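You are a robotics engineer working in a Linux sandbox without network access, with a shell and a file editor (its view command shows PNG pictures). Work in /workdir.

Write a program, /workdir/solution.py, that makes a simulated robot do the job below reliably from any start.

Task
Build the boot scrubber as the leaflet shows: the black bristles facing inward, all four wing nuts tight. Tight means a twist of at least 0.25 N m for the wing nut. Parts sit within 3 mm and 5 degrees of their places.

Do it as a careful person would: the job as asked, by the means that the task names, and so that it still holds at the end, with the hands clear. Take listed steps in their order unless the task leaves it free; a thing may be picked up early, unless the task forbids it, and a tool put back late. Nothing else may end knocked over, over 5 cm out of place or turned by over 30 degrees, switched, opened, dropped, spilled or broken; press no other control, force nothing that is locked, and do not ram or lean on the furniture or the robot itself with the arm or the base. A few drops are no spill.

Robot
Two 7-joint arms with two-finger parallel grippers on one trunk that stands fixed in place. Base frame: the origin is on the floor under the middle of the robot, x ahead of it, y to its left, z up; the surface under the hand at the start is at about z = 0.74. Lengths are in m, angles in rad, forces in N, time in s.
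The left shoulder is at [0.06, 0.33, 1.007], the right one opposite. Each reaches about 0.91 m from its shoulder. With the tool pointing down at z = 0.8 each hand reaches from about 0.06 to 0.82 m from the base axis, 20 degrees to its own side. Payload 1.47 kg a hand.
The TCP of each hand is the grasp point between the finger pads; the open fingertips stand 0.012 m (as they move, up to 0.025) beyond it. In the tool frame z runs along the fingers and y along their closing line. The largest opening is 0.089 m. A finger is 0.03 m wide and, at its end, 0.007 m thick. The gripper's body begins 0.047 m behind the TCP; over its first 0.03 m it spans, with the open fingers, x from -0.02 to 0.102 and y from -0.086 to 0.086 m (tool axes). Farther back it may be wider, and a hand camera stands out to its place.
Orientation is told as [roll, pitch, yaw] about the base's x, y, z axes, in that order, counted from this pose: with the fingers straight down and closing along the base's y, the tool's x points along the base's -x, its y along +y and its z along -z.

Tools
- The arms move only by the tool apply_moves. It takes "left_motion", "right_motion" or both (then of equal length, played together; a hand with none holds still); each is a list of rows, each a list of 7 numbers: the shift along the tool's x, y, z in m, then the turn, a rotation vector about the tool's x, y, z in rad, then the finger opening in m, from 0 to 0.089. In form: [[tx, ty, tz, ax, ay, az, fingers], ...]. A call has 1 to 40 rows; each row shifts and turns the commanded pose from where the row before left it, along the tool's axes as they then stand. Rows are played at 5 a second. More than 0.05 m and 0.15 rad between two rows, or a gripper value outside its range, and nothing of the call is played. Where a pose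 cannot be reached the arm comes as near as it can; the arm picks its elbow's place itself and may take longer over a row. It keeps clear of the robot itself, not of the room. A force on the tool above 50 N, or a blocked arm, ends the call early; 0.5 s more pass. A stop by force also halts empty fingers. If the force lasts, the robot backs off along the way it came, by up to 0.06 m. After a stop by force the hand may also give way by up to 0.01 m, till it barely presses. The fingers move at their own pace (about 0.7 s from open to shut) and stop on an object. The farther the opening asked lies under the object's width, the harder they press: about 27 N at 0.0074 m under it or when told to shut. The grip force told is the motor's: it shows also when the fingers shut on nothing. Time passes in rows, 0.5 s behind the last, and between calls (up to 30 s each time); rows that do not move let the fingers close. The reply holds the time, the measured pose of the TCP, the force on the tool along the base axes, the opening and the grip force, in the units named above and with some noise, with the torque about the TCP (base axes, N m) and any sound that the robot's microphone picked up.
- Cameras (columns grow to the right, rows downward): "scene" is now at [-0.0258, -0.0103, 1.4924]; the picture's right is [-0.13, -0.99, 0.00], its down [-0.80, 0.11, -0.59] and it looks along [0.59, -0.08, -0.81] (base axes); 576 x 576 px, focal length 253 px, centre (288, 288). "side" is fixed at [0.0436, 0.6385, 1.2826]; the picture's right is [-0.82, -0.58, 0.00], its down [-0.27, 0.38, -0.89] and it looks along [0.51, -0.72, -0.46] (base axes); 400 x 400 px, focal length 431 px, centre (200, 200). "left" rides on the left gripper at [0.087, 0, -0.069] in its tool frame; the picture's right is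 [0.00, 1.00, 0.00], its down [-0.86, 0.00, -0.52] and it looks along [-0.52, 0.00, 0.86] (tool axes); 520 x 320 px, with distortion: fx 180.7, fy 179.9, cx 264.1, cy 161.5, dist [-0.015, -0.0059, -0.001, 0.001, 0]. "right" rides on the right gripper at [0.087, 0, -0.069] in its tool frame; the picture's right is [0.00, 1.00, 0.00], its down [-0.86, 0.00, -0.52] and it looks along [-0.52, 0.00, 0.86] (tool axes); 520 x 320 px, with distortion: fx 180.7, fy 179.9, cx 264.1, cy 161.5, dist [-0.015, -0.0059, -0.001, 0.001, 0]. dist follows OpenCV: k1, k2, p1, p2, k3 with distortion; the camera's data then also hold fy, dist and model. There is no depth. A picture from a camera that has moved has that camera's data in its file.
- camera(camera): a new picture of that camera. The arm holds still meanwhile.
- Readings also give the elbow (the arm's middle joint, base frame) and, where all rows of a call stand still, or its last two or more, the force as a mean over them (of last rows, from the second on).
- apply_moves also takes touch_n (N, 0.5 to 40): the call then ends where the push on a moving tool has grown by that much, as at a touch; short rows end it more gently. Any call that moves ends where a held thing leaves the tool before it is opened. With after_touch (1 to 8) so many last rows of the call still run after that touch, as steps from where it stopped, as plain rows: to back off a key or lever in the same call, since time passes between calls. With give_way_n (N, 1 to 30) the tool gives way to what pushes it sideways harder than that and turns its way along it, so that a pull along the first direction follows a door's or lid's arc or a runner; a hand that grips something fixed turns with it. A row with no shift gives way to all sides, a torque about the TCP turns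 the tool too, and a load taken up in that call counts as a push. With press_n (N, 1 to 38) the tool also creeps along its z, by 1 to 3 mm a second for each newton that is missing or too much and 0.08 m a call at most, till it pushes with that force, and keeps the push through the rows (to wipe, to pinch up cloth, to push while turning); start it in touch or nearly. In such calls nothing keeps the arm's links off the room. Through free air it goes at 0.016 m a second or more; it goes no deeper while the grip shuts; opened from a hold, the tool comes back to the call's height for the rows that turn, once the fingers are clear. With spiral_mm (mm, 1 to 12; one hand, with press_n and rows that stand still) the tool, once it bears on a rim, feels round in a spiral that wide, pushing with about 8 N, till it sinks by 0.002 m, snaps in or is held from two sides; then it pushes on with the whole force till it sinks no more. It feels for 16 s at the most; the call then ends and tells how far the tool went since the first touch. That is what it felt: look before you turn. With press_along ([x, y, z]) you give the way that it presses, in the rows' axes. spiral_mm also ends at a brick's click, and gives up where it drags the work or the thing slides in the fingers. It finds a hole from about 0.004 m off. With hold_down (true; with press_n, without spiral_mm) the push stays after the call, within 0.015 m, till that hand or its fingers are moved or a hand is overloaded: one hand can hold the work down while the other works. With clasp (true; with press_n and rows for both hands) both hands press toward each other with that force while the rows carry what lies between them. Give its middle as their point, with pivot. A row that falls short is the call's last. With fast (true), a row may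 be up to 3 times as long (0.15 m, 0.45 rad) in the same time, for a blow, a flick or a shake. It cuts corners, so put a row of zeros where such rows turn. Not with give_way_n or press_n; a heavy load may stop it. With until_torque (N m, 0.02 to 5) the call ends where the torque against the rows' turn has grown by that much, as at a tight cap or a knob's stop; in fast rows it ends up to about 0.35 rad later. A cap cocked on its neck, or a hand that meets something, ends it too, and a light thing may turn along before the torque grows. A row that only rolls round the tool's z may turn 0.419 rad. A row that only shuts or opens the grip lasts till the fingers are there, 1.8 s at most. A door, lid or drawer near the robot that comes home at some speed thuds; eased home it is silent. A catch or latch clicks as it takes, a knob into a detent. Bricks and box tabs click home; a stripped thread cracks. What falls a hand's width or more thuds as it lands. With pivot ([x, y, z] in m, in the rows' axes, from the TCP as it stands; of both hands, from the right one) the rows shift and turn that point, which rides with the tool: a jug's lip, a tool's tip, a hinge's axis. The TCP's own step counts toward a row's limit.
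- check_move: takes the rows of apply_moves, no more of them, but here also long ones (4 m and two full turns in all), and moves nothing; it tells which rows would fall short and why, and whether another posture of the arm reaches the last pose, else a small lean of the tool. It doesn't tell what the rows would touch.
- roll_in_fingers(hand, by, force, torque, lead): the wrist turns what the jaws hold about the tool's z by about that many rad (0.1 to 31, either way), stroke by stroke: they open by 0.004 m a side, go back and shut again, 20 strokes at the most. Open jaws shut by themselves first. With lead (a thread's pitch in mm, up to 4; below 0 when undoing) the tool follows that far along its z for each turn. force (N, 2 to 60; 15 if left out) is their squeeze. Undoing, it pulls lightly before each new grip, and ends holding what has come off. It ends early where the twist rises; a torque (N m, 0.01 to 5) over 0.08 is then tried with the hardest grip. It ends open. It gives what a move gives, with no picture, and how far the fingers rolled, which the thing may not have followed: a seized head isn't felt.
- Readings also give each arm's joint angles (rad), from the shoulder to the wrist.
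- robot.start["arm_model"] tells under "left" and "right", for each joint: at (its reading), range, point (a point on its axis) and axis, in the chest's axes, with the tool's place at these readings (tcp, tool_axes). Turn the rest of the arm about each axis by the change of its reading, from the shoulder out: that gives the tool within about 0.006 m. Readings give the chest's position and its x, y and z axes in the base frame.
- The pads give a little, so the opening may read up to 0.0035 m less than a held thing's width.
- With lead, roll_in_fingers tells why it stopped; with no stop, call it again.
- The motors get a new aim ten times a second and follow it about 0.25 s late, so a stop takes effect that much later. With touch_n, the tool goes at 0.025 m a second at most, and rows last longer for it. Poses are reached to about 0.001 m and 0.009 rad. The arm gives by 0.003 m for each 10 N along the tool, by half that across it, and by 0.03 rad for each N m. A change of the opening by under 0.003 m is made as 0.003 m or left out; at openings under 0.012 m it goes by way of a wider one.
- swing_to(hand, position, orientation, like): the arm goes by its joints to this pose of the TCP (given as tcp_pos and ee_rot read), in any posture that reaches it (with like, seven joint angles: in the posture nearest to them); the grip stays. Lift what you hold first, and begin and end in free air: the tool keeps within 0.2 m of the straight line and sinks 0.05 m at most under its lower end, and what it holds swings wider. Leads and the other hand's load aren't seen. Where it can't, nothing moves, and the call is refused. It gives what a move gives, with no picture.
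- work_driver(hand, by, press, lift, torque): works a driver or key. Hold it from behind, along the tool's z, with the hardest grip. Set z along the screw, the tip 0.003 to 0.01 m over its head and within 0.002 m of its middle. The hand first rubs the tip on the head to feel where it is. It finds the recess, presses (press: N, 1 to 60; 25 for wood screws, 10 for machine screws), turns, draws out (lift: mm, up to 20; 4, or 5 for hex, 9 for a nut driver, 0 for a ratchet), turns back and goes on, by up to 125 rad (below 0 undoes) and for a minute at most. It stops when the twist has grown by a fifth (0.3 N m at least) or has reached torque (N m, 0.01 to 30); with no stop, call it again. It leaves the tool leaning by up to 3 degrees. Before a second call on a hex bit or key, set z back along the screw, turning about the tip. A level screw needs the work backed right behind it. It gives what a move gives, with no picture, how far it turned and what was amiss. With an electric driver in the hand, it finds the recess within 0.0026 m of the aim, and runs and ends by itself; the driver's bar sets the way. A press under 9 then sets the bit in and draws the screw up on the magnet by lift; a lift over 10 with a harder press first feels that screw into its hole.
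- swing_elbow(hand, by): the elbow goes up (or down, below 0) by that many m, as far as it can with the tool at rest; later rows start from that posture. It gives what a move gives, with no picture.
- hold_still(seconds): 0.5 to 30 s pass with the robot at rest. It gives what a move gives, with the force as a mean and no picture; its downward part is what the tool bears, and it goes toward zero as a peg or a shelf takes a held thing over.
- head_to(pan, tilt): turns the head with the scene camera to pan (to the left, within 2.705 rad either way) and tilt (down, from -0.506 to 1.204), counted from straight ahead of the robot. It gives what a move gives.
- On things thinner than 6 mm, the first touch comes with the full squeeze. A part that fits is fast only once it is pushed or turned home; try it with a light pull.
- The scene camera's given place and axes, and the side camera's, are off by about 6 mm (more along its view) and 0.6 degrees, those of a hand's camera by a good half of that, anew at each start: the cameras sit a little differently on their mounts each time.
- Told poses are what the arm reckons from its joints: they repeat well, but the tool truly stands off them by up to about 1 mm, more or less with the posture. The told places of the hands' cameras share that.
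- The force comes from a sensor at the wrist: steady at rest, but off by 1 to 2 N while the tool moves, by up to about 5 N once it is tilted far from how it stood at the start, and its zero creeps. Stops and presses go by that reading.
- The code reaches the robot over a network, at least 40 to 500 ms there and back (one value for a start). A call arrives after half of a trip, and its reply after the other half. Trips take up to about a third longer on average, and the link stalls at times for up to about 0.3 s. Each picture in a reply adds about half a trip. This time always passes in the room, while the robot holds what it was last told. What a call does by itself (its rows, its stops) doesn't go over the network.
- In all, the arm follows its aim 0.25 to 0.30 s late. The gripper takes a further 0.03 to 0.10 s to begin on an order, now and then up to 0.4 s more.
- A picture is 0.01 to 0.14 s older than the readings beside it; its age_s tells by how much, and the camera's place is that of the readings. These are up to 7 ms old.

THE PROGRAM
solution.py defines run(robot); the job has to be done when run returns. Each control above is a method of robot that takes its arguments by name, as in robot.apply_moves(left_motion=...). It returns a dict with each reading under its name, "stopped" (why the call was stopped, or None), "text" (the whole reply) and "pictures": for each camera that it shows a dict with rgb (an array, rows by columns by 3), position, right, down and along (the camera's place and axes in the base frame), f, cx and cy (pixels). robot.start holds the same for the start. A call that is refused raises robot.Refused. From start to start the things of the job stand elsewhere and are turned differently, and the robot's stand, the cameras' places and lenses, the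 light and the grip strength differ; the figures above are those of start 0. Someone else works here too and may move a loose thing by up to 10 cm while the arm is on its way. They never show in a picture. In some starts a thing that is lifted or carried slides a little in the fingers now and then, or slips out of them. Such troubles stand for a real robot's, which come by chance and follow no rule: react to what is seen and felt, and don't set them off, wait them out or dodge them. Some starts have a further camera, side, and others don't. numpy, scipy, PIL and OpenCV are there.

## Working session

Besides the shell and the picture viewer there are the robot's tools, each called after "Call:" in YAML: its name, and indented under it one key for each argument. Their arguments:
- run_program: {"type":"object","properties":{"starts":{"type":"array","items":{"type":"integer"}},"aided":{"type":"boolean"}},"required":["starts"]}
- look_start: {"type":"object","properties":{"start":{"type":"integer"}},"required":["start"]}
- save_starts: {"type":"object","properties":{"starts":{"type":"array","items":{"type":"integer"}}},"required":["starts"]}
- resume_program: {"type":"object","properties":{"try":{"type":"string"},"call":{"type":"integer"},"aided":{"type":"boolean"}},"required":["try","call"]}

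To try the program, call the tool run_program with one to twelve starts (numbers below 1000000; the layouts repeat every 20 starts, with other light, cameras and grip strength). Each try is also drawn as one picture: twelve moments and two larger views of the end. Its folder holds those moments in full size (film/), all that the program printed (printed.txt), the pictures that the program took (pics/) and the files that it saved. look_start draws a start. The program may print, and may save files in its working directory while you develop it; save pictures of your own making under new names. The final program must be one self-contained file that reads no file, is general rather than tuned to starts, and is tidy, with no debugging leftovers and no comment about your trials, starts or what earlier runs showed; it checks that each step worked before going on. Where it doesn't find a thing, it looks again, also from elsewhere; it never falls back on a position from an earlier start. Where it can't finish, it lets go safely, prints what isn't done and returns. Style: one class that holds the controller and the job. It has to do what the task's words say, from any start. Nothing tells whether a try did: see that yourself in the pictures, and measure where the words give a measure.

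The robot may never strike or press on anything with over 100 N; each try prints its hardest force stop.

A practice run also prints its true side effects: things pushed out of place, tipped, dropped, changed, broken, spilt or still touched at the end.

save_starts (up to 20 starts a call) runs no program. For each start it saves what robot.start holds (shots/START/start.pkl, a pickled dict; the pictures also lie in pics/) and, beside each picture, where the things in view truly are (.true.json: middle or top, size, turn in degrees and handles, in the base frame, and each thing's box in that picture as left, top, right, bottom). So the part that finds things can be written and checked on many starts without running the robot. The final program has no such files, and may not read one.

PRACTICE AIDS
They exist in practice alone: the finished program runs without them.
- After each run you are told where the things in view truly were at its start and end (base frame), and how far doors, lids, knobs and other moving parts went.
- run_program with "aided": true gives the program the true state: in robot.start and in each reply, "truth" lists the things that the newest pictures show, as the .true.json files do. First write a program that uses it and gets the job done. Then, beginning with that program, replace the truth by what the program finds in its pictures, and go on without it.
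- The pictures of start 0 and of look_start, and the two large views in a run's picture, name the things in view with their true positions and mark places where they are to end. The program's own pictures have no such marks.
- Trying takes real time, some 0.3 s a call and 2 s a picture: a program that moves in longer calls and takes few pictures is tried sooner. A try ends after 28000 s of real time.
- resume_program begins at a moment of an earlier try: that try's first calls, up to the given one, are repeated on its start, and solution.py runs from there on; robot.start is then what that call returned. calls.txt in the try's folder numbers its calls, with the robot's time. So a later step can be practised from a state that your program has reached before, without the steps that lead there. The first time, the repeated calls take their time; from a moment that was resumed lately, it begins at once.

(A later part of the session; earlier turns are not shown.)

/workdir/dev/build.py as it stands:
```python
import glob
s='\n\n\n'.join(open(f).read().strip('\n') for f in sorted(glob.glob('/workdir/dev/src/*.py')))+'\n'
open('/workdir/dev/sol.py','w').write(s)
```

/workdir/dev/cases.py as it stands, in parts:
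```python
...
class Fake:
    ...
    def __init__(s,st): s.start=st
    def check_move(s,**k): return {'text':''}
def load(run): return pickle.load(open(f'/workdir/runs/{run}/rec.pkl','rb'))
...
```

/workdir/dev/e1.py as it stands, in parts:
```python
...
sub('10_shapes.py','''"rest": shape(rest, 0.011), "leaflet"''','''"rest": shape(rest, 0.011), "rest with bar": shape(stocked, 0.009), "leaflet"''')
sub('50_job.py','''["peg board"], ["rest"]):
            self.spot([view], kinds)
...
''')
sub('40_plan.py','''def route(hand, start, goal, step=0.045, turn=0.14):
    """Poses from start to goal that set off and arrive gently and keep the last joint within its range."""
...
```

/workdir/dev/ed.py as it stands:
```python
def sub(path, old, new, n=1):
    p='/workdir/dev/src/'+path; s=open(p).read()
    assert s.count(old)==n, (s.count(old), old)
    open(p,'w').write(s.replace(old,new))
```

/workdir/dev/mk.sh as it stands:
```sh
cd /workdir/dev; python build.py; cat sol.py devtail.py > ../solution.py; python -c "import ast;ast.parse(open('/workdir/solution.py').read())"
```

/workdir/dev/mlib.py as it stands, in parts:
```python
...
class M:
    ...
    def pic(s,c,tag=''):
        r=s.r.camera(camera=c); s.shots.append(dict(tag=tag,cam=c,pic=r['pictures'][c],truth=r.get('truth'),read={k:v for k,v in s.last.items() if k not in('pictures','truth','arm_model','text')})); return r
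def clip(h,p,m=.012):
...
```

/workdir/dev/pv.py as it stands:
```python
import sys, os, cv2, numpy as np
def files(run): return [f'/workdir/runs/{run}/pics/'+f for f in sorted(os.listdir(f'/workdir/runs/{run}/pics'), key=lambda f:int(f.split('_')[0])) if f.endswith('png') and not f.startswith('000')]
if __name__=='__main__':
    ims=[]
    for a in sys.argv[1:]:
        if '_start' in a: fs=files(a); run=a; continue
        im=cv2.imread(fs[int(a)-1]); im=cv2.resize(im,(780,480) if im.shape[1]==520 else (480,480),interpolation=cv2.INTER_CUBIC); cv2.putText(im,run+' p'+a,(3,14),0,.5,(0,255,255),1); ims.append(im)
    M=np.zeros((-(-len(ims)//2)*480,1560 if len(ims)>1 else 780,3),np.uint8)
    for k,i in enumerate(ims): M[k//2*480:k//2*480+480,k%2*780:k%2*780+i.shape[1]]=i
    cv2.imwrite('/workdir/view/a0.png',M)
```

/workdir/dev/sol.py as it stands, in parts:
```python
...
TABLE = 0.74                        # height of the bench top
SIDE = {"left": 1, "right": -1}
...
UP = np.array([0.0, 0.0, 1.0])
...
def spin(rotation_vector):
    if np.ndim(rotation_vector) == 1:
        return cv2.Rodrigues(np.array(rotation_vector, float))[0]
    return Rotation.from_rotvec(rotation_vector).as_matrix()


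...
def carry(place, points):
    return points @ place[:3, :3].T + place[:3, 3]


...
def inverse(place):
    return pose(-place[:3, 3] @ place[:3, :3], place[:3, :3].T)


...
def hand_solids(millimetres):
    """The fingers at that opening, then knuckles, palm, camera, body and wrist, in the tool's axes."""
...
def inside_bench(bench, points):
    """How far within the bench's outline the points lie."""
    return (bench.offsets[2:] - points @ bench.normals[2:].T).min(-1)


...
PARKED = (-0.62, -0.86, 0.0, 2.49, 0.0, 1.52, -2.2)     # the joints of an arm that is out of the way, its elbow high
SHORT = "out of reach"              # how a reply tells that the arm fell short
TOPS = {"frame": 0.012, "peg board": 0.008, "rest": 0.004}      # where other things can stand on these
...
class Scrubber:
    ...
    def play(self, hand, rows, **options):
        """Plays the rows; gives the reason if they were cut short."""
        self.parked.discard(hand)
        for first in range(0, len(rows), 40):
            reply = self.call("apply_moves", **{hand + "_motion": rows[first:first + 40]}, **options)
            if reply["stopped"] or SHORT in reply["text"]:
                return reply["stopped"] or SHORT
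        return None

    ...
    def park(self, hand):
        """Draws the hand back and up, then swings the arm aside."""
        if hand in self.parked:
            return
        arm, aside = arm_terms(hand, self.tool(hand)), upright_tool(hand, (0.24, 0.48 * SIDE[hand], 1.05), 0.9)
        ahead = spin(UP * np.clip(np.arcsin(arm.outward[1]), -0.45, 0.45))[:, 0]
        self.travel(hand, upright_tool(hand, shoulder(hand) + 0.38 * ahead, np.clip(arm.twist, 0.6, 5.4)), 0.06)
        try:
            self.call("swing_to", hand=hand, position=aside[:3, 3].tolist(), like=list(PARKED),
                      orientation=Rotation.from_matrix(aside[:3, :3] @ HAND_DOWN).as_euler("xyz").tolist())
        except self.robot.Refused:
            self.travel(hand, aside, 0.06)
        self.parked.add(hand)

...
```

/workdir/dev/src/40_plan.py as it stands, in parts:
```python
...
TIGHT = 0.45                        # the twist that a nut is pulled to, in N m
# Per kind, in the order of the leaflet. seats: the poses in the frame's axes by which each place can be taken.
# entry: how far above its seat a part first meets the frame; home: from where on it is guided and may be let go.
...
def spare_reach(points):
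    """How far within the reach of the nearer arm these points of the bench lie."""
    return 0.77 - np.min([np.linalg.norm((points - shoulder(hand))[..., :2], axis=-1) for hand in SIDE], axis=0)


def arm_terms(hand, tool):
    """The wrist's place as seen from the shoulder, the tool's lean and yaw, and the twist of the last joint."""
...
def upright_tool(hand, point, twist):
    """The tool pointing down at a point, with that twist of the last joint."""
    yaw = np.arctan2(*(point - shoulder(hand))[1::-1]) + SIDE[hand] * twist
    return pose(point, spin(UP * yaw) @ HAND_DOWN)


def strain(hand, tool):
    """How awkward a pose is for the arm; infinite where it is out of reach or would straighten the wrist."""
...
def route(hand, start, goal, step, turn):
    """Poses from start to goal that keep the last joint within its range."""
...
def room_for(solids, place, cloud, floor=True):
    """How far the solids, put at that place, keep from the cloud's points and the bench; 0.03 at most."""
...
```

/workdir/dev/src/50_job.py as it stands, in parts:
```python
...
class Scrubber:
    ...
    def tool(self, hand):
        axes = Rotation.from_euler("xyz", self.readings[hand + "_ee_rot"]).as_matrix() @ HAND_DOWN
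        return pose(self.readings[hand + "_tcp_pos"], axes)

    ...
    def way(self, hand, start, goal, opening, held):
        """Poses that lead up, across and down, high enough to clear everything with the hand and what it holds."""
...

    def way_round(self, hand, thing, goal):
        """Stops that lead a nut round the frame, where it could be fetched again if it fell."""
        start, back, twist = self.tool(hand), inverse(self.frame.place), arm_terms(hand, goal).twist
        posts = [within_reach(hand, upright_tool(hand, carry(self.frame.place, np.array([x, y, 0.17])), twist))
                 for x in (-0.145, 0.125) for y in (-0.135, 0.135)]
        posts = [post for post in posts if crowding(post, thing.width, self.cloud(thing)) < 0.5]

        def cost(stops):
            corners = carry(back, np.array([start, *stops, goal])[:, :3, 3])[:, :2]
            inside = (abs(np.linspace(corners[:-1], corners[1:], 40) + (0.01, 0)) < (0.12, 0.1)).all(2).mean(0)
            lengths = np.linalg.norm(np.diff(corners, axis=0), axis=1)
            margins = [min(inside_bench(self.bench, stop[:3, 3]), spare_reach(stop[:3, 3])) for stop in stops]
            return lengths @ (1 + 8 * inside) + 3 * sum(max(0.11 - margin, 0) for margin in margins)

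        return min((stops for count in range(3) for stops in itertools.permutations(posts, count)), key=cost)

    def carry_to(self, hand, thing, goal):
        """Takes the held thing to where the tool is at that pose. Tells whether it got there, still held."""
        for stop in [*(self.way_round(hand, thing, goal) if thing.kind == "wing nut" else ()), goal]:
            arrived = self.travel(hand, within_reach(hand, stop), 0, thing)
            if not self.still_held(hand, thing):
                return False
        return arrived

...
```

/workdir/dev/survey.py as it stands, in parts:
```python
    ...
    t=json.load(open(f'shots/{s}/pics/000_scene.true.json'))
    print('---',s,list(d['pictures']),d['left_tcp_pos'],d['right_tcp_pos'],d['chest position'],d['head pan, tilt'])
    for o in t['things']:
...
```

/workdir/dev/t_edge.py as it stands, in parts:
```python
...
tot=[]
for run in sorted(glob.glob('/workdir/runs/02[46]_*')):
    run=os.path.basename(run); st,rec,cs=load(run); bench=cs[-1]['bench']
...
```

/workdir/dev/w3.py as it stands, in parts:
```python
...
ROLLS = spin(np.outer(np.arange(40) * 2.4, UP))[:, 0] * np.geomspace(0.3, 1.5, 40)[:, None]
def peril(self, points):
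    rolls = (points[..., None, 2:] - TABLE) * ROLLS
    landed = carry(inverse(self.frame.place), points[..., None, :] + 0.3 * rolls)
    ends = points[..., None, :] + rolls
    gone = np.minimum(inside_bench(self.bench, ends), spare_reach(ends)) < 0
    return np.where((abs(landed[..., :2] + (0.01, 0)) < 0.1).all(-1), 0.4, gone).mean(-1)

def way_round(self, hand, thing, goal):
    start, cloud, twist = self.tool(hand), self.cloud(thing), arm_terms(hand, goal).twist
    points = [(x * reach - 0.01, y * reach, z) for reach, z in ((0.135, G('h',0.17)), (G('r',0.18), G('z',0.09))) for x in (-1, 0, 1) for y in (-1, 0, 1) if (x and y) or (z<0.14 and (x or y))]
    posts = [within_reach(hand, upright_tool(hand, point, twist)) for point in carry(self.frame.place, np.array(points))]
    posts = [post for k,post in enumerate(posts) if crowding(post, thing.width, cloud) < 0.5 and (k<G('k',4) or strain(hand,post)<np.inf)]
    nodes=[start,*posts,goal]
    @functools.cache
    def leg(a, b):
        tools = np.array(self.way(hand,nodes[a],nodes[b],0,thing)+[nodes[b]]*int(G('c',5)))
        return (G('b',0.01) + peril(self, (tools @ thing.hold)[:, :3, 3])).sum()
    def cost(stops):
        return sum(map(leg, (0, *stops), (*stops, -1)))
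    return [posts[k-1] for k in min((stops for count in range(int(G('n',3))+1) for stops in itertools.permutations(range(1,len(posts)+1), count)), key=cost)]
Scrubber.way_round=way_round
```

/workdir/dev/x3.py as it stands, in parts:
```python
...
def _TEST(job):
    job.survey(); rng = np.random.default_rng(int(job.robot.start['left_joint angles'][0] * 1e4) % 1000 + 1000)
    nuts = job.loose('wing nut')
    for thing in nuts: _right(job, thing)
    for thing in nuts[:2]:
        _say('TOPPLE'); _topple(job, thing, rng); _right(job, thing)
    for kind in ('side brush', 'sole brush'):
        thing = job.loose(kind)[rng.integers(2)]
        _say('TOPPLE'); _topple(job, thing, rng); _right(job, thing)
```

```bash
cd /workdir/dev; python - <<'EOF'
from ed import sub
s=open('src/50_job.py').read()
old=s[s.index('    def way_round('):s.index('    def carry_to(')]
sub('50_job.py',old,'''    def peril(self, points):
        """The chances that a nut which fell from these points would end between the brushes or beyond fetching."""
        rolls = (points[:, None, 2:] - TABLE) * ROLLS
        bounces, ends = points[:, None] + 0.3 * rolls, points[:, None] + rolls
        caught = (abs(carry(inverse(self.frame.place), bounces)[..., :2] + (0.01, 0)) < 0.1).all(-1)
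        return np.where(caught, 0.5, np.minimum(inside_bench(self.bench, ends), spare_reach(ends)) < 0).mean(-1)

    def way_round(self, hand, thing, goal):
        """Stops that keep a nut low, beside the frame and away from the bench's edges, as far as can be."""
        cloud, twist = self.cloud(thing), arm_terms(hand, goal).twist
        posts = [upright_tool(hand, point, twist) for point in carry(self.frame.place, POSTS)]
        posts = [post for post in posts if strain(hand, post) < np.inf and room_for(hand_solids(45), post, cloud) > 0.02]
        stops = [*posts, self.tool(hand), goal]

        @functools.cache
        def risk(a, b, straight):
            leg = hand, stops[a], stops[b]
            tools = (route(*leg, 0.035, 0.13) if straight else self.way(*leg, 0, thing)) + [stops[b]] * 5
            return np.sum(0.01 + self.peril((np.array(tools) @ thing.hold)[:, :3, 3]))

        def total(order, straight):
            return sum(risk(a, b, straight) for a, b in zip((-2, *order), (*order, -1))), order

        best = total((), False)
        orders = (order for count in (1, 2, 3) for order in itertools.permutations(range(len(posts)), count))
        for least, order in sorted(total(order, True) for order in orders):
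            if least >= best[0]:
                break
            best = min(best, total(order, False))
        return [posts[k] for k in best[1]]

''')
sub('40_plan.py','''# Per kind, in the order''','''# Points round the frame, in its axes, by which a nut can be carried: high at its corners, low farther out.
POSTS = np.array([(0.135 * x - 0.01, 0.135 * y, 0.17) for x in (-1, 1) for y in (-1, 1)]
                 + [(0.18 * x - 0.01, 0.18 * y, 0.09) for x in (-1, 0, 1) for y in (-1, 0, 1) if x or y])
# A spread of the ways that a fallen nut may roll, for each metre of its fall.
ROLLS = spin(np.outer(2.4 * np.arange(40), UP))[:, 0] * np.geomspace(0.3, 1.5, 40)[:, None]
# Per kind, in the order''')
EOF
python build.py; python unused.py; sed -i 's/+\.4\*O/+.5*O/g' t_risk.py; python t_risk.py way_v4
cat > w5.py <<'EOF'
E=dict(a.split('=') for a in sys.argv[3:]); G=lambda k,d: float(E.get(k,d))
sol.POSTS=np.array([(G('R',0.135) * x - 0.01, G('R',0.135) * y, G('h',0.17)) for x in (-1, 1) for y in (-1, 1)]+[(G('r',0.18) * x - 0.01, G('r',0.18) * y, G('z',0.09)) for x in (-1, 0, 1) for y in (-1, 0, 1) if x or y])
EOF
for o in "h=0.14" "h=0.12 R=0.14" "h=0.14 z=0.08" "h=0.13 r=0.2 z=0.075"; do echo $o; python t_risk.py x w5.py $o; done
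```

```text
unused method __init__
unused top run
unused fields []
long [1552]
19 90 rows 33.0 off sum 0.66 mean 0.022 | frame sum 3.37 mean 0.118 | cpu 0.34 max cpu 1.3 min room 0.0090 ok 1.00 calls 1.9 reach 0.99
LOSS sum 2.35 mean 0.082
h=0.14
19 90 rows 33.4 off sum 0.72 mean 0.023 | frame sum 3.38 mean 0.115 | cpu 0.40 max cpu 1.6 min room 0.0090 ok 1.00 calls 1.9 reach 0.99
LOSS sum 2.41 mean 0.081
h=0.12 R=0.14
19 90 rows 33.3 off sum 0.79 mean 0.025 | frame sum 3.32 mean 0.116 | cpu 0.41 max cpu 1.6 min room 0.0072 ok 1.00 calls 1.9 reach 0.99
LOSS sum 2.45 mean 0.083
h=0.14 z=0.08
19 90 rows 33.5 off sum 0.72 mean 0.024 | frame sum 3.42 mean 0.117 | cpu 0.37 max cpu 1.7 min room 0.0090 ok 1.00 calls 1.9 reach 0.98
LOSS sum 2.43 mean 0.082
h=0.13 r=0.2 z=0.075
19 90 rows 34.5 off sum 0.74 mean 0.022 | frame sum 3.66 mean 0.120 | cpu 0.41 max cpu 1.5 min room 0.0090 ok 1.00 calls 1.9 reach 0.97
LOSS sum 2.57 mean 0.082
```

```bash
cd /workdir/dev; python - <<'EOF'
from ed import sub
sub('50_job.py','''        cloud, twist = self.cloud(thing), arm_terms(hand, goal).twist
        posts = [upright_tool(hand, point, twist) for point in carry(self.frame.place, POSTS)]
        posts = [post for post in posts if strain(hand, post) < np.inf and room_for(hand_solids(45), post, cloud) > 0.02]
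''','''        cloud, solids, twist = self.cloud(thing), hand_solids(45), arm_terms(hand, goal).twist
        posts = [upright_tool(hand, point, twist) for point in carry(self.frame.place, POSTS)]
        posts = [post for post in posts if strain(hand, post) < np.inf and room_for(solids, post, cloud) > 0.02]
''')
EOF
python build.py; python unused.py; python t_risk.py way_v4; cp ../solution.py final_v9.py; sh mk.sh; tail -3 ../solution.py | cut -c1-100
```

```text
unused method __init__
unused top run
unused fields []
long []
19 90 rows 33.0 off sum 0.66 mean 0.022 | frame sum 3.37 mean 0.118 | cpu 0.32 max cpu 1.3 min room 0.0090 ok 1.00 calls 1.9 reach 0.99
LOSS sum 2.35 mean 0.082
    except Exception: _say(_tb.format_exc()); print(_tb.format_exc()[-600:])
    _say('END', [(t.kind, t.seat) for t in job.things if t.seat is not None])
    if not globals().get('_REPLAY'): _pk.dump(({**robot.start, 'pictures': None}, _REC, _CASES), ope
```

Call:
run_program:
  starts: [178,166,169,171,177,179,180,170]

```text
start 178: the program ran to its end; ended at 1285 s after 667 calls; force stops 0; side effects: none; picture: runs/030_start178/film.png
truly, at the start (base frame, m): scrubber frame middle [0.544, 0.041, 0.794], turned -90.0 degrees; sole brush middle [0.661, 0.253, 0.761], turned -106.0 degrees; side brush middle [0.76, 0.395, 0.76], turned -62.0 degrees; sole brush middle [0.591, -0.162, 0.761], turned -92.0 degrees; side brush middle [0.589, -0.271, 0.76], turned -89.0 degrees; mud bar middle [0.437, 0.268, 0.766], turned -103.0 degrees; wing nut middle [0.403, -0.08, 0.751], turned 90.0 degrees; wing nut middle [0.505, -0.405, 0.751], turned -83.0 degrees; wing nut middle [0.638, -0.38, 0.751], turned -63.0 degrees; wing nut middle [0.447, -0.411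, 0.751], turned 17.0 degrees; peg board middle [0.449, -0.255, 0.748], turned -90.0 degrees; slotted rest middle [0.437, 0.268, 0.748], turned -103.0 degrees
truly, at the end (base frame, m): scrubber frame middle [0.544, 0.041, 0.794], turned -90.0 degrees; sole brush middle [0.557, 0.072, 0.773], turned -90.0 degrees; side brush middle [0.558, 0.132, 0.812], turned -90.0 degrees; sole brush middle [0.557, 0.009, 0.773], turned -90.0 degrees; side brush middle [0.557, -0.051, 0.812], turned 90.0 degrees; mud bar middle [0.447, 0.042, 0.774], turned -90.0 degrees; wing nut middle [0.491, -0.064, 0.843], turned 65.0 degrees; wing nut middle [0.492, 0.146, 0.843], turned -58.0 degrees; wing nut middle [0.621, -0.065, 0.843], turned -55.0 degrees; wing nut middle [0.622, 0.145, 0.843], turned -23.0 degrees; slotted rest middle [0.437, 0.268, 0.748], turned -103.0 degrees; peg board middle [0.449, -0.255, 0.748], turned -90.0 degrees
The boot scrubber is built.

start 166: the program ran to its end; ended at 1573 s after 727 calls; force stops 0; side effects: none; picture: runs/030_start166/film.png
truly, at the start (base frame, m): scrubber frame middle [0.561, 0.03, 0.794], turned -90.0 degrees; sole brush middle [0.614, 0.236, 0.761], turned -107.0 degrees; side brush middle [0.647, 0.352, 0.76], turned 78.0 degrees; sole brush middle [0.599, -0.196, 0.761], turned 93.0 degrees; side brush middle [0.688, -0.343, 0.76], turned -22.0 degrees; mud bar middle [0.447, 0.312, 0.766], turned -94.0 degrees; wing nut middle [0.393, -0.093, 0.751], turned 125.0 degrees; wing nut middle [0.419, -0.366, 0.754], turned 24.0 degrees; wing nut middle [0.543, -0.266, 0.751], turned 45.0 degrees; wing nut middle [0.573, -0.469, 0.751], turned -5.0 degrees; peg board middle [0.437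, -0.264, 0.748], turned -80.0 degrees; slotted rest middle [0.447, 0.312, 0.748], turned -94.0 degrees
truly, at the end (base frame, m): scrubber frame middle [0.562, 0.03, 0.794], turned -90.0 degrees; sole brush middle [0.575, 0.062, 0.773], turned -90.0 degrees; side brush middle [0.575, 0.121, 0.812], turned -90.0 degrees; sole brush middle [0.573, -0.001, 0.773], turned 90.0 degrees; side brush middle [0.575, -0.061, 0.812], turned 90.0 degrees; mud bar middle [0.464, 0.031, 0.774], turned -90.0 degrees; wing nut middle [0.509, 0.135, 0.843], turned 129.0 degrees; wing nut middle [0.639, 0.135, 0.843], turned -22.0 degrees; wing nut middle [0.639, -0.075, 0.843], turned -170.0 degrees; wing nut middle [0.509, -0.075, 0.843], turned 5.0 degrees; slotted rest middle [0.447, 0.312, 0.748], turned -94.0 degrees; peg board middle [0.437, -0.264, 0.748], turned -80.0 degrees
The boot scrubber is built.

start 169: the program ran to its end; ended at 2329 s after 2630 calls; force stops 0; side effects: none; picture: runs/030_start169/film.png
truly, at the start (base frame, m): scrubber frame middle [0.488, 0.031, 0.794], turned -96.0 degrees; sole brush middle [0.564, 0.249, 0.761], turned -98.0 degrees; side brush middle [0.434, 0.407, 0.76], turned -7.0 degrees; sole brush middle [0.485, -0.176, 0.761], turned -87.0 degrees; side brush middle [0.508, -0.283, 0.76], turned -77.0 degrees; mud bar middle [0.349, 0.294, 0.766], turned -96.0 degrees; wing nut middle [0.384, -0.365, 0.754], turned -18.0 degrees; wing nut middle [0.318, -0.015, 0.751], turned 93.0 degrees; wing nut middle [0.438, -0.407, 0.751], turned -31.0 degrees; wing nut middle [0.495, -0.387, 0.751], turned -106.0 degrees; peg board middle [0.349, -0.255, 0.748], turned -90.0 degrees; slotted rest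 middle [0.349, 0.294, 0.748], turned -96.0 degrees; scrubber leaflet middle [0.747, -0.081, 0.873], turned -86.0 degrees
truly, at the end (base frame, m): scrubber frame middle [0.488, 0.031, 0.794], turned -96.0 degrees; sole brush middle [0.503, 0.06, 0.773], turned -96.0 degrees; side brush middle [0.51, 0.12, 0.812], turned -96.0 degrees; sole brush middle [0.497, -0.002, 0.773], turned -96.0 degrees; side brush middle [0.49, -0.061, 0.812], turned 84.0 degrees; mud bar middle [0.39, 0.042, 0.774], turned -96.0 degrees; wing nut middle [0.701, -0.425, 0.751], turned 1.0 degrees; wing nut middle [0.424, -0.068, 0.843], turned 56.0 degrees; wing nut middle [0.446, 0.141, 0.843], turned -2.0 degrees; wing nut middle [0.554, -0.082, 0.843], turned -92.0 degrees; slotted rest middle [0.348, 0.294, 0.748], turned -96.0 degrees; peg board middle [0.349, -0.255, 0.748], turned -90.0 degrees
Not finished: a wing nut would not go into its place; still to be mounted: 1 x wing nut.

start 171: the program ran to its end; ended at 1391 s after 659 calls; force stops 0; side effects: none; picture: runs/030_start171/film.png
truly, at the start (base frame, m): scrubber frame middle [0.639, 0.086, 0.794], turned 88.0 degrees; sole brush middle [0.612, 0.497, 0.761], turned 83.0 degrees; side brush middle [0.626, 0.294, 0.76], turned -101.0 degrees; sole brush middle [0.67, -0.192, 0.761], turned -76.0 degrees; side brush middle [0.626, -0.323, 0.76], turned 110.0 degrees; mud bar middle [0.467, 0.265, 0.766], turned -72.0 degrees; wing nut middle [0.44, 0.038, 0.751], turned 19.0 degrees; wing nut middle [0.531, -0.122, 0.751], turned 67.0 degrees; wing nut middle [0.401, -0.13, 0.749], turned -95.0 degrees; wing nut middle [0.405, -0.021, 0.751], turned -27.0 degrees; peg board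 middle [0.447, -0.203, 0.748], turned -92.0 degrees; slotted rest middle [0.467, 0.265, 0.748], turned -72.0 degrees
truly, at the end (base frame, m): scrubber frame middle [0.639, 0.086, 0.794], turned 88.0 degrees; sole brush middle [0.628, 0.117, 0.773], turned 88.0 degrees; side brush middle [0.629, 0.177, 0.812], turned -92.0 degrees; sole brush middle [0.626, 0.055, 0.773], turned -92.0 degrees; side brush middle [0.624, -0.005, 0.812], turned 88.0 degrees; mud bar middle [0.736, 0.082, 0.774], turned -92.0 degrees; wing nut middle [0.565, 0.193, 0.843], turned -3.0 degrees; wing nut middle [0.558, -0.016, 0.843], turned 58.0 degrees; wing nut middle [0.688, -0.021, 0.843], turned 28.0 degrees; wing nut middle [0.695, 0.189, 0.843], turned -23.0 degrees; slotted rest middle [0.467, 0.265, 0.748], turned -73.0 degrees
The boot scrubber is built.

start 177: the program ran to its end; ended at 1256 s after 638 calls; force stops 0; side effects: none; picture: runs/030_start177/film.png
truly, at the start (base frame, m): scrubber frame middle [0.505, 0.084, 0.794], turned 175.0 degrees; sole brush middle [0.6, 0.279, 0.761], turned -92.0 degrees; side brush middle [0.513, 0.426, 0.76], turned 161.0 degrees; sole brush middle [0.592, -0.117, 0.761], turned -82.0 degrees; side brush middle [0.555, -0.214, 0.76], turned -95.0 degrees; mud bar middle [0.399, 0.298, 0.766], turned -68.0 degrees; wing nut middle [0.505, -0.296, 0.751], turned 40.0 degrees; wing nut middle [0.345, -0.106, 0.751], turned -2.0 degrees; wing nut middle [0.699, -0.185, 0.751], turned 162.0 degrees; wing nut middle [0.328, -0.265, 0.751], turned -132.0 degrees; slotted rest middle [0.399, 0.298, 0.748], turned -68.0 degrees; peg board middle [0.399, -0.205, 0.748], turned -90.0 degrees
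truly, at the end (base frame, m): scrubber frame middle [0.505, 0.084, 0.794], turned 175.0 degrees; sole brush middle [0.535, 0.068, 0.773], turned 175.0 degrees; side brush middle [0.595, 0.063, 0.812], turned 175.0 degrees; sole brush middle [0.474, 0.074, 0.773], turned -5.0 degrees; side brush middle [0.414, 0.08, 0.812], turned -4.0 degrees; mud bar middle [0.513, 0.181, 0.774], turned -5.0 degrees; wing nut middle [0.405, 0.145, 0.843], turned 67.0 degrees; wing nut middle [0.614, 0.127, 0.843], turned -4.0 degrees; wing nut middle [0.603, -0.002, 0.843], turned 156.0 degrees; wing nut middle [0.394, 0.015, 0.843], turned -126.0 degrees; slotted rest middle [0.399, 0.298, 0.748], turned -68.0 degrees; peg board middle [0.399, -0.205, 0.748], turned -90.0 degrees
The boot scrubber is built.

start 179: the program ran to its end; ended at 1288 s after 639 calls; force stops 0; side effects: none; picture: runs/030_start179/film.png
truly, at the start (base frame, m): scrubber frame middle [0.507, -0.007, 0.794], turned -87.0 degrees; sole brush middle [0.559, 0.212, 0.761], turned -86.0 degrees; side brush middle [0.574, 0.373, 0.76], turned -166.0 degrees; sole brush middle [0.489, -0.218, 0.761], turned -80.0 degrees; side brush middle [0.474, -0.369, 0.76], turned 23.0 degrees; mud bar middle [0.388, 0.289, 0.766], turned -83.0 degrees; wing nut middle [0.36, -0.05, 0.751], turned -95.0 degrees; wing nut middle [0.596, -0.359, 0.751], turned 56.0 degrees; wing nut middle [0.302, -0.024, 0.751], turned 121.0 degrees; wing nut middle [0.282, -0.405, 0.751], turned -135.0 degrees; slotted rest middle [0.388, 0.289, 0.748], turned -83.0 degrees; peg board middle [0.349, -0.305, 0.748], turned -90.0 degrees
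truly, at the end (base frame, m): scrubber frame middle [0.507, -0.007, 0.794], turned -87.0 degrees; sole brush middle [0.518, 0.024, 0.773], turned -87.0 degrees; side brush middle [0.515, 0.085, 0.812], turned -87.0 degrees; sole brush middle [0.522, -0.038, 0.773], turned -87.0 degrees; side brush middle [0.525, -0.097, 0.812], turned 93.0 degrees; mud bar middle [0.411, -0.013, 0.774], turned -87.0 degrees; wing nut middle [0.461, -0.115, 0.843], turned -143.0 degrees; wing nut middle [0.591, -0.107, 0.843], turned 74.0 degrees; wing nut middle [0.449, 0.095, 0.843], turned 130.0 degrees; wing nut middle [0.579, 0.102, 0.843], turned -168.0 degrees; peg board middle [0.349, -0.305, 0.748], turned -90.0 degrees; slotted rest middle [0.388, 0.289, 0.748], turned -83.0 degrees
The boot scrubber is built.

start 180: the program ran to its end; ended at 1208 s after 626 calls; force stops 0; side effects: none; picture: runs/030_start180/film.png
truly, at the start (base frame, m): scrubber frame middle [0.481, -0.053, 0.794], turned -1.0 degrees; sole brush middle [0.565, 0.186, 0.761], turned -85.0 degrees; side brush middle [0.574, 0.292, 0.76], turned -78.0 degrees; sole brush middle [0.552, -0.247, 0.761], turned 98.0 degrees; side brush middle [0.693, -0.387, 0.76], turned -120.0 degrees; mud bar middle [0.392, 0.215, 0.766], turned -101.0 degrees; wing nut middle [0.663, -0.006, 0.751], turned -67.0 degrees; wing nut middle [0.347, -0.342, 0.751], turned 59.0 degrees; wing nut middle [0.343, -0.232, 0.751], turned -80.0 degrees; wing nut middle [0.408, -0.5, 0.751], turned 67.0 degrees; peg board middle [0.399, -0.305, 0.748], turned -90.0 degrees; slotted rest middle [0.392, 0.215, 0.748], turned -101.0 degrees; scrubber leaflet middle [0.837, 0.056, 0.873], turned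 -79.0 degrees
truly, at the end (base frame, m): scrubber frame middle [0.481, -0.053, 0.794], turned -1.0 degrees; sole brush middle [0.451, -0.041, 0.773], turned 179.0 degrees; side brush middle [0.39, -0.039, 0.812], turned -1.0 degrees; sole brush middle [0.512, -0.041, 0.773], turned 179.0 degrees; side brush middle [0.573, -0.043, 0.812], turned 179.0 degrees; mud bar middle [0.479, -0.151, 0.774], turned 179.0 degrees; wing nut middle [0.587, 0.022, 0.843], turned -87.0 degrees; wing nut middle [0.377, 0.026, 0.843], turned 91.0 degrees; wing nut middle [0.375, -0.104, 0.843], turned -84.0 degrees; wing nut middle [0.585, -0.108, 0.843], turned 92.0 degrees; peg board middle [0.399, -0.305, 0.748], turned -90.0 degrees; slotted rest middle [0.392, 0.215, 0.748], turned -101.0 degrees
The boot scrubber is built.

start 170: the program ran to its end; ended at 1252 s after 665 calls; force stops 0; side effects: none; picture: runs/030_start170/film.png
truly, at the start (base frame, m): scrubber frame middle [0.394, 0.133, 0.794], turned -89.0 degrees; sole brush middle [0.45, 0.328, 0.761], turned -94.0 degrees; side brush middle [0.502, 0.421, 0.76], turned -92.0 degrees; sole brush middle [0.438, -0.056, 0.761], turned -89.0 degrees; side brush middle [0.405, -0.263, 0.76], turned -2.0 degrees; mud bar middle [0.304, 0.443, 0.766], turned -89.0 degrees; wing nut middle [0.253, 0.022, 0.751], turned 86.0 degrees; wing nut middle [0.347, -0.185, 0.749], turned -90.0 degrees; wing nut middle [0.259, -0.184, 0.751], turned -164.0 degrees; wing nut middle [0.52, -0.28, 0.751], turned 94.0 degrees; peg board middle [0.305, -0.2, 0.748], turned -89.0 degrees; slotted rest middle [0.304, 0.443, 0.748], turned -89.0 degrees; scrubber leaflet middle [0.678, 0.027, 0.873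], turned -95.0 degrees
truly, at the end (base frame, m): scrubber frame middle [0.394, 0.133, 0.794], turned -90.0 degrees; sole brush middle [0.406, 0.164, 0.773], turned -90.0 degrees; side brush middle [0.407, 0.224, 0.812], turned -89.0 degrees; sole brush middle [0.407, 0.102, 0.773], turned -89.0 degrees; side brush middle [0.408, 0.042, 0.812], turned 90.0 degrees; mud bar middle [0.296, 0.132, 0.774], turned -90.0 degrees; wing nut middle [0.343, 0.028, 0.843], turned 66.0 degrees; wing nut middle [0.341, 0.238, 0.843], turned 33.0 degrees; wing nut middle [0.471, 0.239, 0.843], turned -144.0 degrees; wing nut middle [0.473, 0.029, 0.843], turned 100.0 degrees; slotted rest middle [0.304, 0.443, 0.748], turned -89.0 degrees; peg board middle [0.305, -0.2, 0.748], turned -89.0 degrees
The boot scrubber is built.
```

```bash
cd /workdir/dev; cp final_v9.py ../solution.py; f=../runs/030_start169/log.txt; n=$(grep -n "> mount wing nut" $f | tail -1 | cut -d: -f1); tail -n +$n $f | grep -E "inspect =|> pick|pick =|carry_to|STOP|insert =|measure_hold" | cut -c1-215 | head -36
```

```text
 504 p 84    931   inspect = True  wing nut<0.3781 -0.3650 0.7460 y162.6 t39.8> cpu0.8
 507 p 84    931   > pick wing nut<0.3781 -0.3650 0.7460 y162.6 t39.8> plan(right c2.0 seatNone ax1 w0.018 op0.032 gc0.4 <0.3942 -0.3654 0.7724 y-14.9 t156.2> tw3.3 -> <0.4523 -0.3710 0.7706 y-120.0 t163.6> tw5.3)
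 514 p 86    944    measure_hold = True  wing nut<0.3799 -0.3655 0.7665 y161.9 t39.8> hold<0.0037 0.0002 -0.0307 y-0.0 t16.4> cpu0.1 sup [0.75, 0.64, 0.46, 0.41, 0.6] 5
 514 p 86    944   pick = True  wing nut<0.3799 -0.3655 0.7665 y161.9 t39.8> hold<0.0037 0.0002 -0.0307 y-0.0 t16.4> cpu0.2
 515 p 86    951    carry_to = True  wing nut<0.4488 -0.3753 0.7747 y60.0 t0.1> hold<0.0037 0.0002 -0.0307 y-0.0 t16.4> cpu0.1
 517 p 86    957    STOP stopped in row 13 (right hand): the force on the tool changed by as much as was asked; the commanded pose now lies on the row's line, as far along as  {'touch_n': 4}
 523 p 88    965   inspect = True  wing nut<0.4499 -0.3751 0.7407 y60.1 t0.0> cpu0.7
 556 p 88    965   > pick wing nut<0.4499 -0.3751 0.7407 y60.1 t0.0> plan(right c0.2 seatNone ax0 w0.041 op0.055 gc0.0 <0.4499 -0.3751 0.7684 y-29.9 t180.0> tw3.5 -> <0.5000 -0.4250 0.7677 y-90.0 t180.0> tw4.5)
 563 p 90    976    measure_hold = True  wing nut<0.4509 -0.3753 0.7614 y59.7 t0.4> hold<-0.0001 0.0003 -0.0274 y-90.0 t0.0> cpu1.6 sup [0.74, 0.75, 0.31, 0.23, 0.73, 0.81, 0.79, 0.8] 80
 563 p 90    976   pick = True  wing nut<0.4509 -0.3753 0.7614 y59.7 t0.4> hold<-0.0001 0.0003 -0.0274 y-90.0 t0.0> cpu1.6
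 564 p 90    981    carry_to = True  wing nut<0.4994 -0.4253 0.7760 y-0.1 t0.3> hold<-0.0001 0.0003 -0.0274 y-90.0 t0.0> cpu0.1
 566 p 90    987    STOP stopped in row 13 (right hand): the force on the tool changed by as much as was asked; the commanded pose now lies on the row's line, as far along as  {'touch_n': 4}
 573 p 92    997   inspect = True  wing nut<0.5005 -0.4245 0.7407 y0.9 t0.3> cpu0.6
 610 p 92    997   > pick wing nut<0.5005 -0.4245 0.7407 y0.9 t0.3> plan(right c0.2 seatNone ax1 w0.018 op0.032 gc0.0 <0.5004 -0.4245 0.7696 y0.9 t180.0> tw2.9 -> <0.5501 -0.3750 0.7690 y-0.0 t179.7> tw3.1)
 617 p 94   1007    measure_hold = True  wing nut<0.5009 -0.4246 0.7604 y0.6 t0.3> hold<-0.0002 0.0002 -0.0296 y180.0 t0.3> cpu0.1 sup [0.84, 0.8, 0.42, 0.36, 0.5] 5
 617 p 94   1007   pick = True  wing nut<0.5009 -0.4246 0.7604 y0.6 t0.3> hold<-0.0002 0.0002 -0.0296 y180.0 t0.3> cpu0.2
 618 p 94   1009    carry_to = True  wing nut<0.5501 -0.3743 0.7737 y0.1 t0.3> hold<-0.0002 0.0002 -0.0296 y180.0 t0.3> cpu0.1
 620 p 94   1015    STOP stopped in row 15 (right hand): the force on the tool changed by as much as was asked; the commanded pose now lies on the row's line, as far along as  {'touch_n': 4}
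 626 p 96   1024   inspect = True  wing nut<0.5501 -0.3755 0.7404 y-0.2 t0.1> cpu0.6
 663 p 96   1024   > pick wing nut<0.5501 -0.3755 0.7404 y-0.2 t0.1> plan(right c0.2 seatNone ax0 w0.041 op0.055 gc0.0 <0.5501 -0.3755 0.7681 y89.8 t180.0> tw1.5 -> <0.6000 -0.4250 0.7677 y90.0 t179.9> tw1.4)
 670 p 98   1035    measure_hold = True  wing nut<0.5504 -0.3753 0.7611 y-0.4 t0.2> hold<0.0001 -0.0001 -0.0277 y90.0 t0.1> cpu0.1 sup [0.77, 0.78, 0.28, 0.26, 0.78] 5
 670 p 98   1035   pick = True  wing nut<0.5504 -0.3753 0.7611 y-0.4 t0.2> hold<0.0001 -0.0001 -0.0277 y90.0 t0.1> cpu0.2
 671 p 98   1037    carry_to = True  wing nut<0.5999 -0.4249 0.7747 y-0.3 t0.5> hold<0.0001 -0.0001 -0.0277 y90.0 t0.1> cpu0.1
 673 p 98   1043    STOP stopped in row 14 (right hand): the force on the tool changed by as much as was asked; the commanded pose now lies on the row's line, as far along as  {'touch_n': 4}
 680 p100   1053   inspect = True  wing nut<0.6002 -0.4251 0.7408 y0.2 t0.2> cpu0.7
 717 p100   1053   > pick wing nut<0.6002 -0.4251 0.7408 y0.2 t0.2> plan(right c0.2 seatNone ax1 w0.018 op0.032 gc0.0 <0.6003 -0.4251 0.7697 y0.2 t179.9> tw3.0 -> <0.6499 -0.4750 0.7690 y0.0 t179.8> tw2.9)
 724 p102   1063    measure_hold = True  wing nut<0.6002 -0.4256 0.7617 y0.4 t0.9> hold<-0.0000 0.0002 -0.0284 y179.9 t0.2> cpu0.1 sup [0.83, 0.44, 0.53, 0.36, 0.6] 5
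 724 p102   1063   pick = True  wing nut<0.6002 -0.4256 0.7617 y0.4 t0.9> hold<-0.0000 0.0002 -0.0284 y179.9 t0.2> cpu0.1
 725 p102   1065    carry_to = True  wing nut<0.6498 -0.4758 0.7756 y-0.2 t0.4> hold<-0.0000 0.0002 -0.0284 y179.9 t0.2> cpu0.1
 727 p102   1071    STOP stopped in row 15 (right hand): the force on the tool changed by as much as was asked; the commanded pose now lies on the row's line, as far along as  {'touch_n': 4}
 734 p104   1082   inspect = True  wing nut<0.6504 -0.4744 0.7404 y-0.5 t0.2> cpu0.6
 771 p104   1082   > pick wing nut<0.6504 -0.4744 0.7404 y-0.5 t0.2> plan(right c0.2 seatNone ax1 w0.018 op0.032 gc0.0 <0.6504 -0.4745 0.7693 y-0.5 t179.8> tw2.9 -> <0.7000 -0.4250 0.7690 y-0.0 t179.8> tw3.0)
 779 p106   1096    measure_hold = True  wing nut<0.6505 -0.4741 0.7613 y-0.7 t0.4> hold<-0.0000 0.0001 -0.0287 y-180.0 t0.2> cpu0.1 sup [0.81, 0.45, 0.48, 0.43, 0.8] 5
 779 p106   1096   pick = True  wing nut<0.6505 -0.4741 0.7613 y-0.7 t0.4> hold<-0.0000 0.0001 -0.0287 y-180.0 t0.2> cpu0.2
 780 p106   1098    carry_to = True  wing nut<0.7000 -0.4245 0.7747 y0.1 t0.1> hold<-0.0000 0.0001 -0.0287 y-180.0 t0.2> cpu0.1
 782 p106   1104    STOP stopped in row 15 (right hand): the force on the tool changed by as much as was asked; the commanded pose now lies on the row's line, as far along as  {'touch_n': 4}
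```

```bash
cd /workdir/dev; f=../runs/030_start169/log.txt; grep CHECK $f | awk '{print $1}' | head -3 | tr '\n' ' '; grep -c CHECK $f; python - <<'EOF'
from cases import *
st,rec,cs=load('030_start169')
import collections,re
for i in (523,524,530,550,575): 
    n,k,r=rec[i]; print(i+1,n,list(k),len(list(k.values())[0]),r['text'][:400].replace('\n',' | '))
C=collections.Counter(re.sub(r'[-\d.]+','#',r['text'])[:230] for n,k,r in rec if n=='check_move'); 
for t,c in C.most_common(5): print(c,t.replace('\n',' | '))
for i in (430,500,522,572,1000):
    r=next(r for n,k,r in rec[i::-1] if 'right_joint angles' in r); print(i,r['right_joint angles'],r['right_elbow'],r['right_tcp_pos'],r['left_joint angles'],r['left_tcp_pos'])
EOF
for f in ../runs/0{24,26,30}*/log.txt; do echo -n "$(echo $f | cut -d/ -f3 | cut -c10-):$(grep -c CHECK $f) "; done; grep "> pick wing nut" ../runs/030_start169/log.txt | head -3 | cut -c1-230
```

```text
524 525 526 1366
524 check_move ['right_motion'] 5 right hand would fall short: row 4, 5 (row 4: joint 1 at its end (1 is at the shoulder); short by 0.064 m and 0.122 rad; another posture of the arm reaches the last pose)
525 check_move ['right_motion'] 9 right hand would fall short: row 8, 9 (row 8: joint 1 at its end (1 is at the shoulder); short by 0.064 m and 0.052 rad; another posture of the arm reaches the last pose)
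531 check_move ['right_motion'] 9 right hand would fall short: row 8, 9 (row 8: joint 1 at its end (1 is at the shoulder); short by 0.064 m and 0.052 rad; another posture of the arm reaches the last pose)
551 check_move ['right_motion'] 5 right hand would fall short: row 4, 5 (row 4: joint 1 at its end (1 is at the shoulder); short by 0.064 m and 0.122 rad; another posture of the arm reaches the last pose)
576 check_move ['right_motion'] 7 right hand would fall short: row 6, 7 (row 6: joint 1 at its end (1 is at the shoulder); short by 0.034 m and 0.017 rad; another posture of the arm reaches the last pose)
1356 right hand would fall short: row #, # (row #: joint # at its end (# is at the shoulder); short by # m and # rad; another posture of the arm reaches the last pose)
51 every row is in reach
8 right hand would fall short: row #, #, # (row #: joint # at its end (# is at the shoulder); short by # m and # rad; another posture of the arm reaches the last pose)
2 right hand would fall short: row # (row #: joint # at its end (# is at the shoulder); short by # m and # rad; another posture of the arm reaches the last pose)
430 [0.663, 0.593, 0.283, 1.546, -0.185, 1.037, -1.543] [0.2131, -0.1919, 1.222] [0.4473, 0.1411, 0.8631] [-0.618, -0.866, -0.049, 2.487, -0.037, 1.517, -2.196] [0.2396, 0.4796, 1.0499]
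500 [0.368, -0.213, -0.609, 2.733, -0.211, 0.599, 0.604] [0.052, -0.3651, 1.3021] [0.3806, -0.3978, 0.814] [-0.614, -0.866, -0.051, 2.487, -0.038, 1.517, -2.194] [0.2396, 0.4796, 1.0499]
522 [1.758, -0.328, -1.836, 2.409, -0.501, 0.712, 1.232] [0.1299, -0.426, 1.2799] [0.4742, -0.3584, 0.8165] [-0.614, -0.866, -0.052, 2.487, -0.038, 1.517, -2.192] [0.2396, 0.4796, 1.0499]
572 [2.761, -0.194, -2.904, 2.288, -0.079, 0.67, 0.117] [0.1639, -0.3582, 1.285] [0.5085, -0.3956, 0.8157] [-0.613, -0.867, -0.052, 2.489, -0.038, 1.517, -2.192] [0.2396, 0.4796, 1.0498]
1000 [2.564, -0.951, -2.515, 1.37, -0.604, 1.009, -1.4] [0.297, -0.448, 1.143] [0.7001, -0.4252, 0.7685] [-0.607, -0.867, -0.056, 2.487, -0.042, 1.517, -2.189] [0.2396, 0.4796, 1.0499]
121:0 122:0 124:0 125:0 127:0 129:0 131:0 133:0 134:0 135:0 137:0 139:0 140:0 141:0 142:0 143:0 144:0 145:0 146:0 147:0 148:0 149:0 150:0 151:0 166:0 169:1366 170:0 171:0 177:0 178:0 179:0 180:0  173 p 54    357   > pick wing nut<0.3187 -0.0153 0.7395 y-86.5 t0.0> plan(right c0.3 seat0 ax0 w0.041 op0.055 gc0.0 <0.3187 -0.0153 0.7672 y-176.5 t180.0> tw0.8 -> <0.4244 -0.0685 0.8677 y174.0 t179.9> tw0.7)
 282 p 64    544   > pick wing nut<0.4952 -0.3873 0.7404 y-105.8 t0.0> plan(right c0.7 seat2 ax0 w0.041 op0.055 gc0.0 <0.4952 -0.3873 0.7681 y-15.8 t180.0> tw3.3 -> <0.5540 -0.0812 0.8676 y24.1 t179.9> tw3.2)
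 390 p 74    728   > pick wing nut<0.4386 -0.4074 0.7404 y-31.2 t0.0> plan(right c1.5 seat1 ax0 w0.041 op0.055 gc0.0 <0.4386 -0.4074 0.7681 y58.8 t180.0> tw1.9 -> <0.4461 0.1402 0.8679 y114.1 t179.9> tw2.0)
```

```bash
cd /workdir/dev; cat > t_q.py <<'EOF'
from cases import *
import glob,os,re,collections
C=collections.Counter()
for k,run in enumerate(sorted(glob.glob('/workdir/runs/02[46]_*')+glob.glob('/workdir/runs/030_*'))):
    run=os.path.basename(run); st,rec,cs=load(run)
    if not k: print({h:[j['range'] for j in (st['arm_model'][h]['joints'] if 'joints' in st['arm_model'][h] else st['arm_model'][h])] for h in SIDE})
    s=run[9:]
    for h in SIDE:
        Q=np.array([r[h+'_joint angles'] for n,_,r in rec if isinstance(r,dict) and h+'_joint angles' in r])
        s+=f' {h[0]} q1 {Q[:,0].min():.1f} {Q[:,0].max():.1f} q3 {Q[:,2].min():.1f} {Q[:,2].max():.1f}'
    sh_=[(i,q,r[q]) for i,(n,_,r) in enumerate(rec) if n=='apply_moves' and isinstance(r,dict) for q in r if 'out of reach' in q]
    for i,q,t in sh_: C[re.sub(r'[-\d.]{3,}','#',str(t))[:70]]+=1
    print(s,'short',len(sh_),'refused',sum(isinstance(r,str) for _,_,r in rec),'parks',sum(n=='swing_to' for n,_,_ in rec))
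print(C.most_common(8))
EOF
python t_q.py
```

```text
Traceback (most recent call last):
  File "/workdir/dev/t_q.py", line 6, in <module>
    if not k: print({h:[j['range'] for j in (st['arm_model'][h]['joints'] if 'joints' in st['arm_model'][h] else st['arm_model'][h])] for h in SIDE})
                        ~^^^^^^^^^
TypeError: string indices must be integers, not 'str'
```

```bash
cd /workdir/dev; sed -i "s/^    if not k: print.*/    if not k: print(st['arm_model']['right']['range'])/" t_q.py; python t_q.py
```

```text
[[-3.05433, 3.05433], [-2.02458, 2.05949], [-3.05433, 3.05433], [-0.05236, 3.15905], [-3.05433, 3.05433], [-1.65806, 3.10669], [-3.05433, 3.05433]]
121 l q1 -0.6 0.8 q3 -0.2 0.8 r q1 -0.6 1.3 q3 -0.9 0.8 short 0 refused 0 parks 11
122 l q1 -1.3 0.8 q3 -0.2 1.9 r q1 -0.6 1.1 q3 -0.5 1.0 short 0 refused 0 parks 11
124 l q1 -0.6 0.6 q3 -0.1 0.8 r q1 -2.5 1.3 q3 -0.9 2.9 short 0 refused 0 parks 10
125 l q1 -1.3 0.7 q3 -0.2 1.8 r q1 -0.6 1.3 q3 -0.8 1.2 short 8 refused 0 parks 10
127 l q1 -0.6 0.9 q3 -0.5 0.7 r q1 -0.6 1.3 q3 -0.8 0.9 short 0 refused 0 parks 8
129 l q1 -0.6 0.7 q3 -0.1 0.7 r q1 -0.9 1.3 q3 -0.9 0.8 short 0 refused 0 parks 9
131 l q1 -2.1 1.2 q3 -0.7 2.7 r q1 -0.6 1.3 q3 -0.8 0.9 short 0 refused 0 parks 13
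133 l q1 -0.6 1.1 q3 -0.5 0.9 r q1 -0.6 1.3 q3 -0.8 0.7 short 0 refused 0 parks 8
134 l q1 -1.8 1.2 q3 -0.2 3.0 r q1 -1.0 1.2 q3 -0.4 1.0 short 191 refused 0 parks 13
135 l q1 -0.6 1.3 q3 -0.8 0.7 r q1 -0.6 0.9 q3 -0.4 0.7 short 0 refused 0 parks 9
137 l q1 -1.1 1.1 q3 -0.5 0.9 r q1 -0.6 1.3 q3 -0.8 0.7 short 0 refused 0 parks 9
139 l q1 -1.8 0.7 q3 -0.2 2.4 r q1 -0.6 1.1 q3 -0.5 1.0 short 0 refused 0 parks 12
140 l q1 -0.6 0.7 q3 -0.1 0.9 r q1 -1.6 1.1 q3 -0.6 2.3 short 0 refused 0 parks 12
141 l q1 -0.6 0.8 q3 -0.3 0.8 r q1 -1.5 0.5 q3 -0.3 1.0 short 0 refused 0 parks 11
142 l q1 -2.4 0.9 q3 -0.3 2.9 r q1 -0.6 1.3 q3 -0.9 0.7 short 0 refused 0 parks 11
143 l q1 -0.8 0.9 q3 -0.4 1.0 r q1 -2.2 1.3 q3 -0.8 2.9 short 0 refused 0 parks 9
144 l q1 -0.6 0.9 q3 -0.0 0.8 r q1 -2.5 0.6 q3 -0.1 2.9 short 0 refused 0 parks 12
145 l q1 -1.1 0.7 q3 -0.1 1.8 r q1 -2.0 1.1 q3 -0.5 2.7 short 0 refused 0 parks 12
146 l q1 -0.6 1.0 q3 -0.5 0.8 r q1 -1.2 1.3 q3 -0.8 1.2 short 0 refused 0 parks 13
147 l q1 -0.6 0.9 q3 -0.5 0.8 r q1 -0.6 1.3 q3 -0.9 0.8 short 0 refused 0 parks 8
148 l q1 -0.6 0.6 q3 -0.1 1.1 r q1 -1.5 0.8 q3 -0.4 1.3 short 0 refused 0 parks 7
149 l q1 -0.6 0.6 q3 -0.1 0.8 r q1 -0.6 1.3 q3 -0.9 0.8 short 0 refused 0 parks 9
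150 l q1 -2.7 1.1 q3 -0.6 3.0 r q1 -0.8 0.9 q3 -0.2 1.4 short 0 refused 0 parks 13
151 l q1 -2.7 0.8 q3 -0.4 2.8 r q1 -0.6 1.2 q3 -0.7 0.9 short 0 refused 0 parks 10
166 l q1 -2.6 1.0 q3 -0.5 2.9 r q1 -1.2 1.3 q3 -0.8 1.2 short 0 refused 0 parks 16
169 l q1 -0.6 0.5 q3 -0.1 0.8 r q1 -0.6 2.9 q3 -3.1 0.8 short 0 refused 0 parks 9
170 l q1 -2.4 1.4 q3 -1.0 2.9 r q1 -1.0 1.0 q3 -0.4 1.5 short 0 refused 0 parks 14
171 l q1 -0.6 0.8 q3 -0.4 0.9 r q1 -0.6 1.3 q3 -0.8 1.0 short 0 refused 0 parks 10
177 l q1 -0.9 0.7 q3 -0.3 0.9 r q1 -0.6 1.5 q3 -1.0 0.7 short 0 refused 0 parks 9
178 l q1 -2.9 0.6 q3 -0.2 3.0 r q1 -0.6 1.3 q3 -0.8 0.7 short 0 refused 0 parks 10
179 l q1 -1.9 1.0 q3 -0.5 2.6 r q1 -0.6 1.1 q3 -0.5 0.9 short 0 refused 0 parks 12
180 l q1 -0.6 0.9 q3 -0.3 0.9 r q1 -0.9 1.3 q3 -0.8 1.2 short 0 refused 0 parks 11
[('row 1 (row 1: the arm would meet the other arm; short by # m and # rad', 154), ("row 1 (row 1: the arm would meet the robot's body; short by # m and # ", 38), ("row 4 (row 4: the arm would meet the robot's body; short by # m and # ", 2), ("row 3 (row 3: the arm would meet the robot's body; short by # m and # ", 2), ('row 8 (row 8: the arm would meet the other arm; short by # m and # rad', 1), ("row 32 (row 32: the arm would meet the robot's body; short by # m and ", 1), ('row 2 (row 2: the arm would meet the other arm; short by # m and # rad', 1)]
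```

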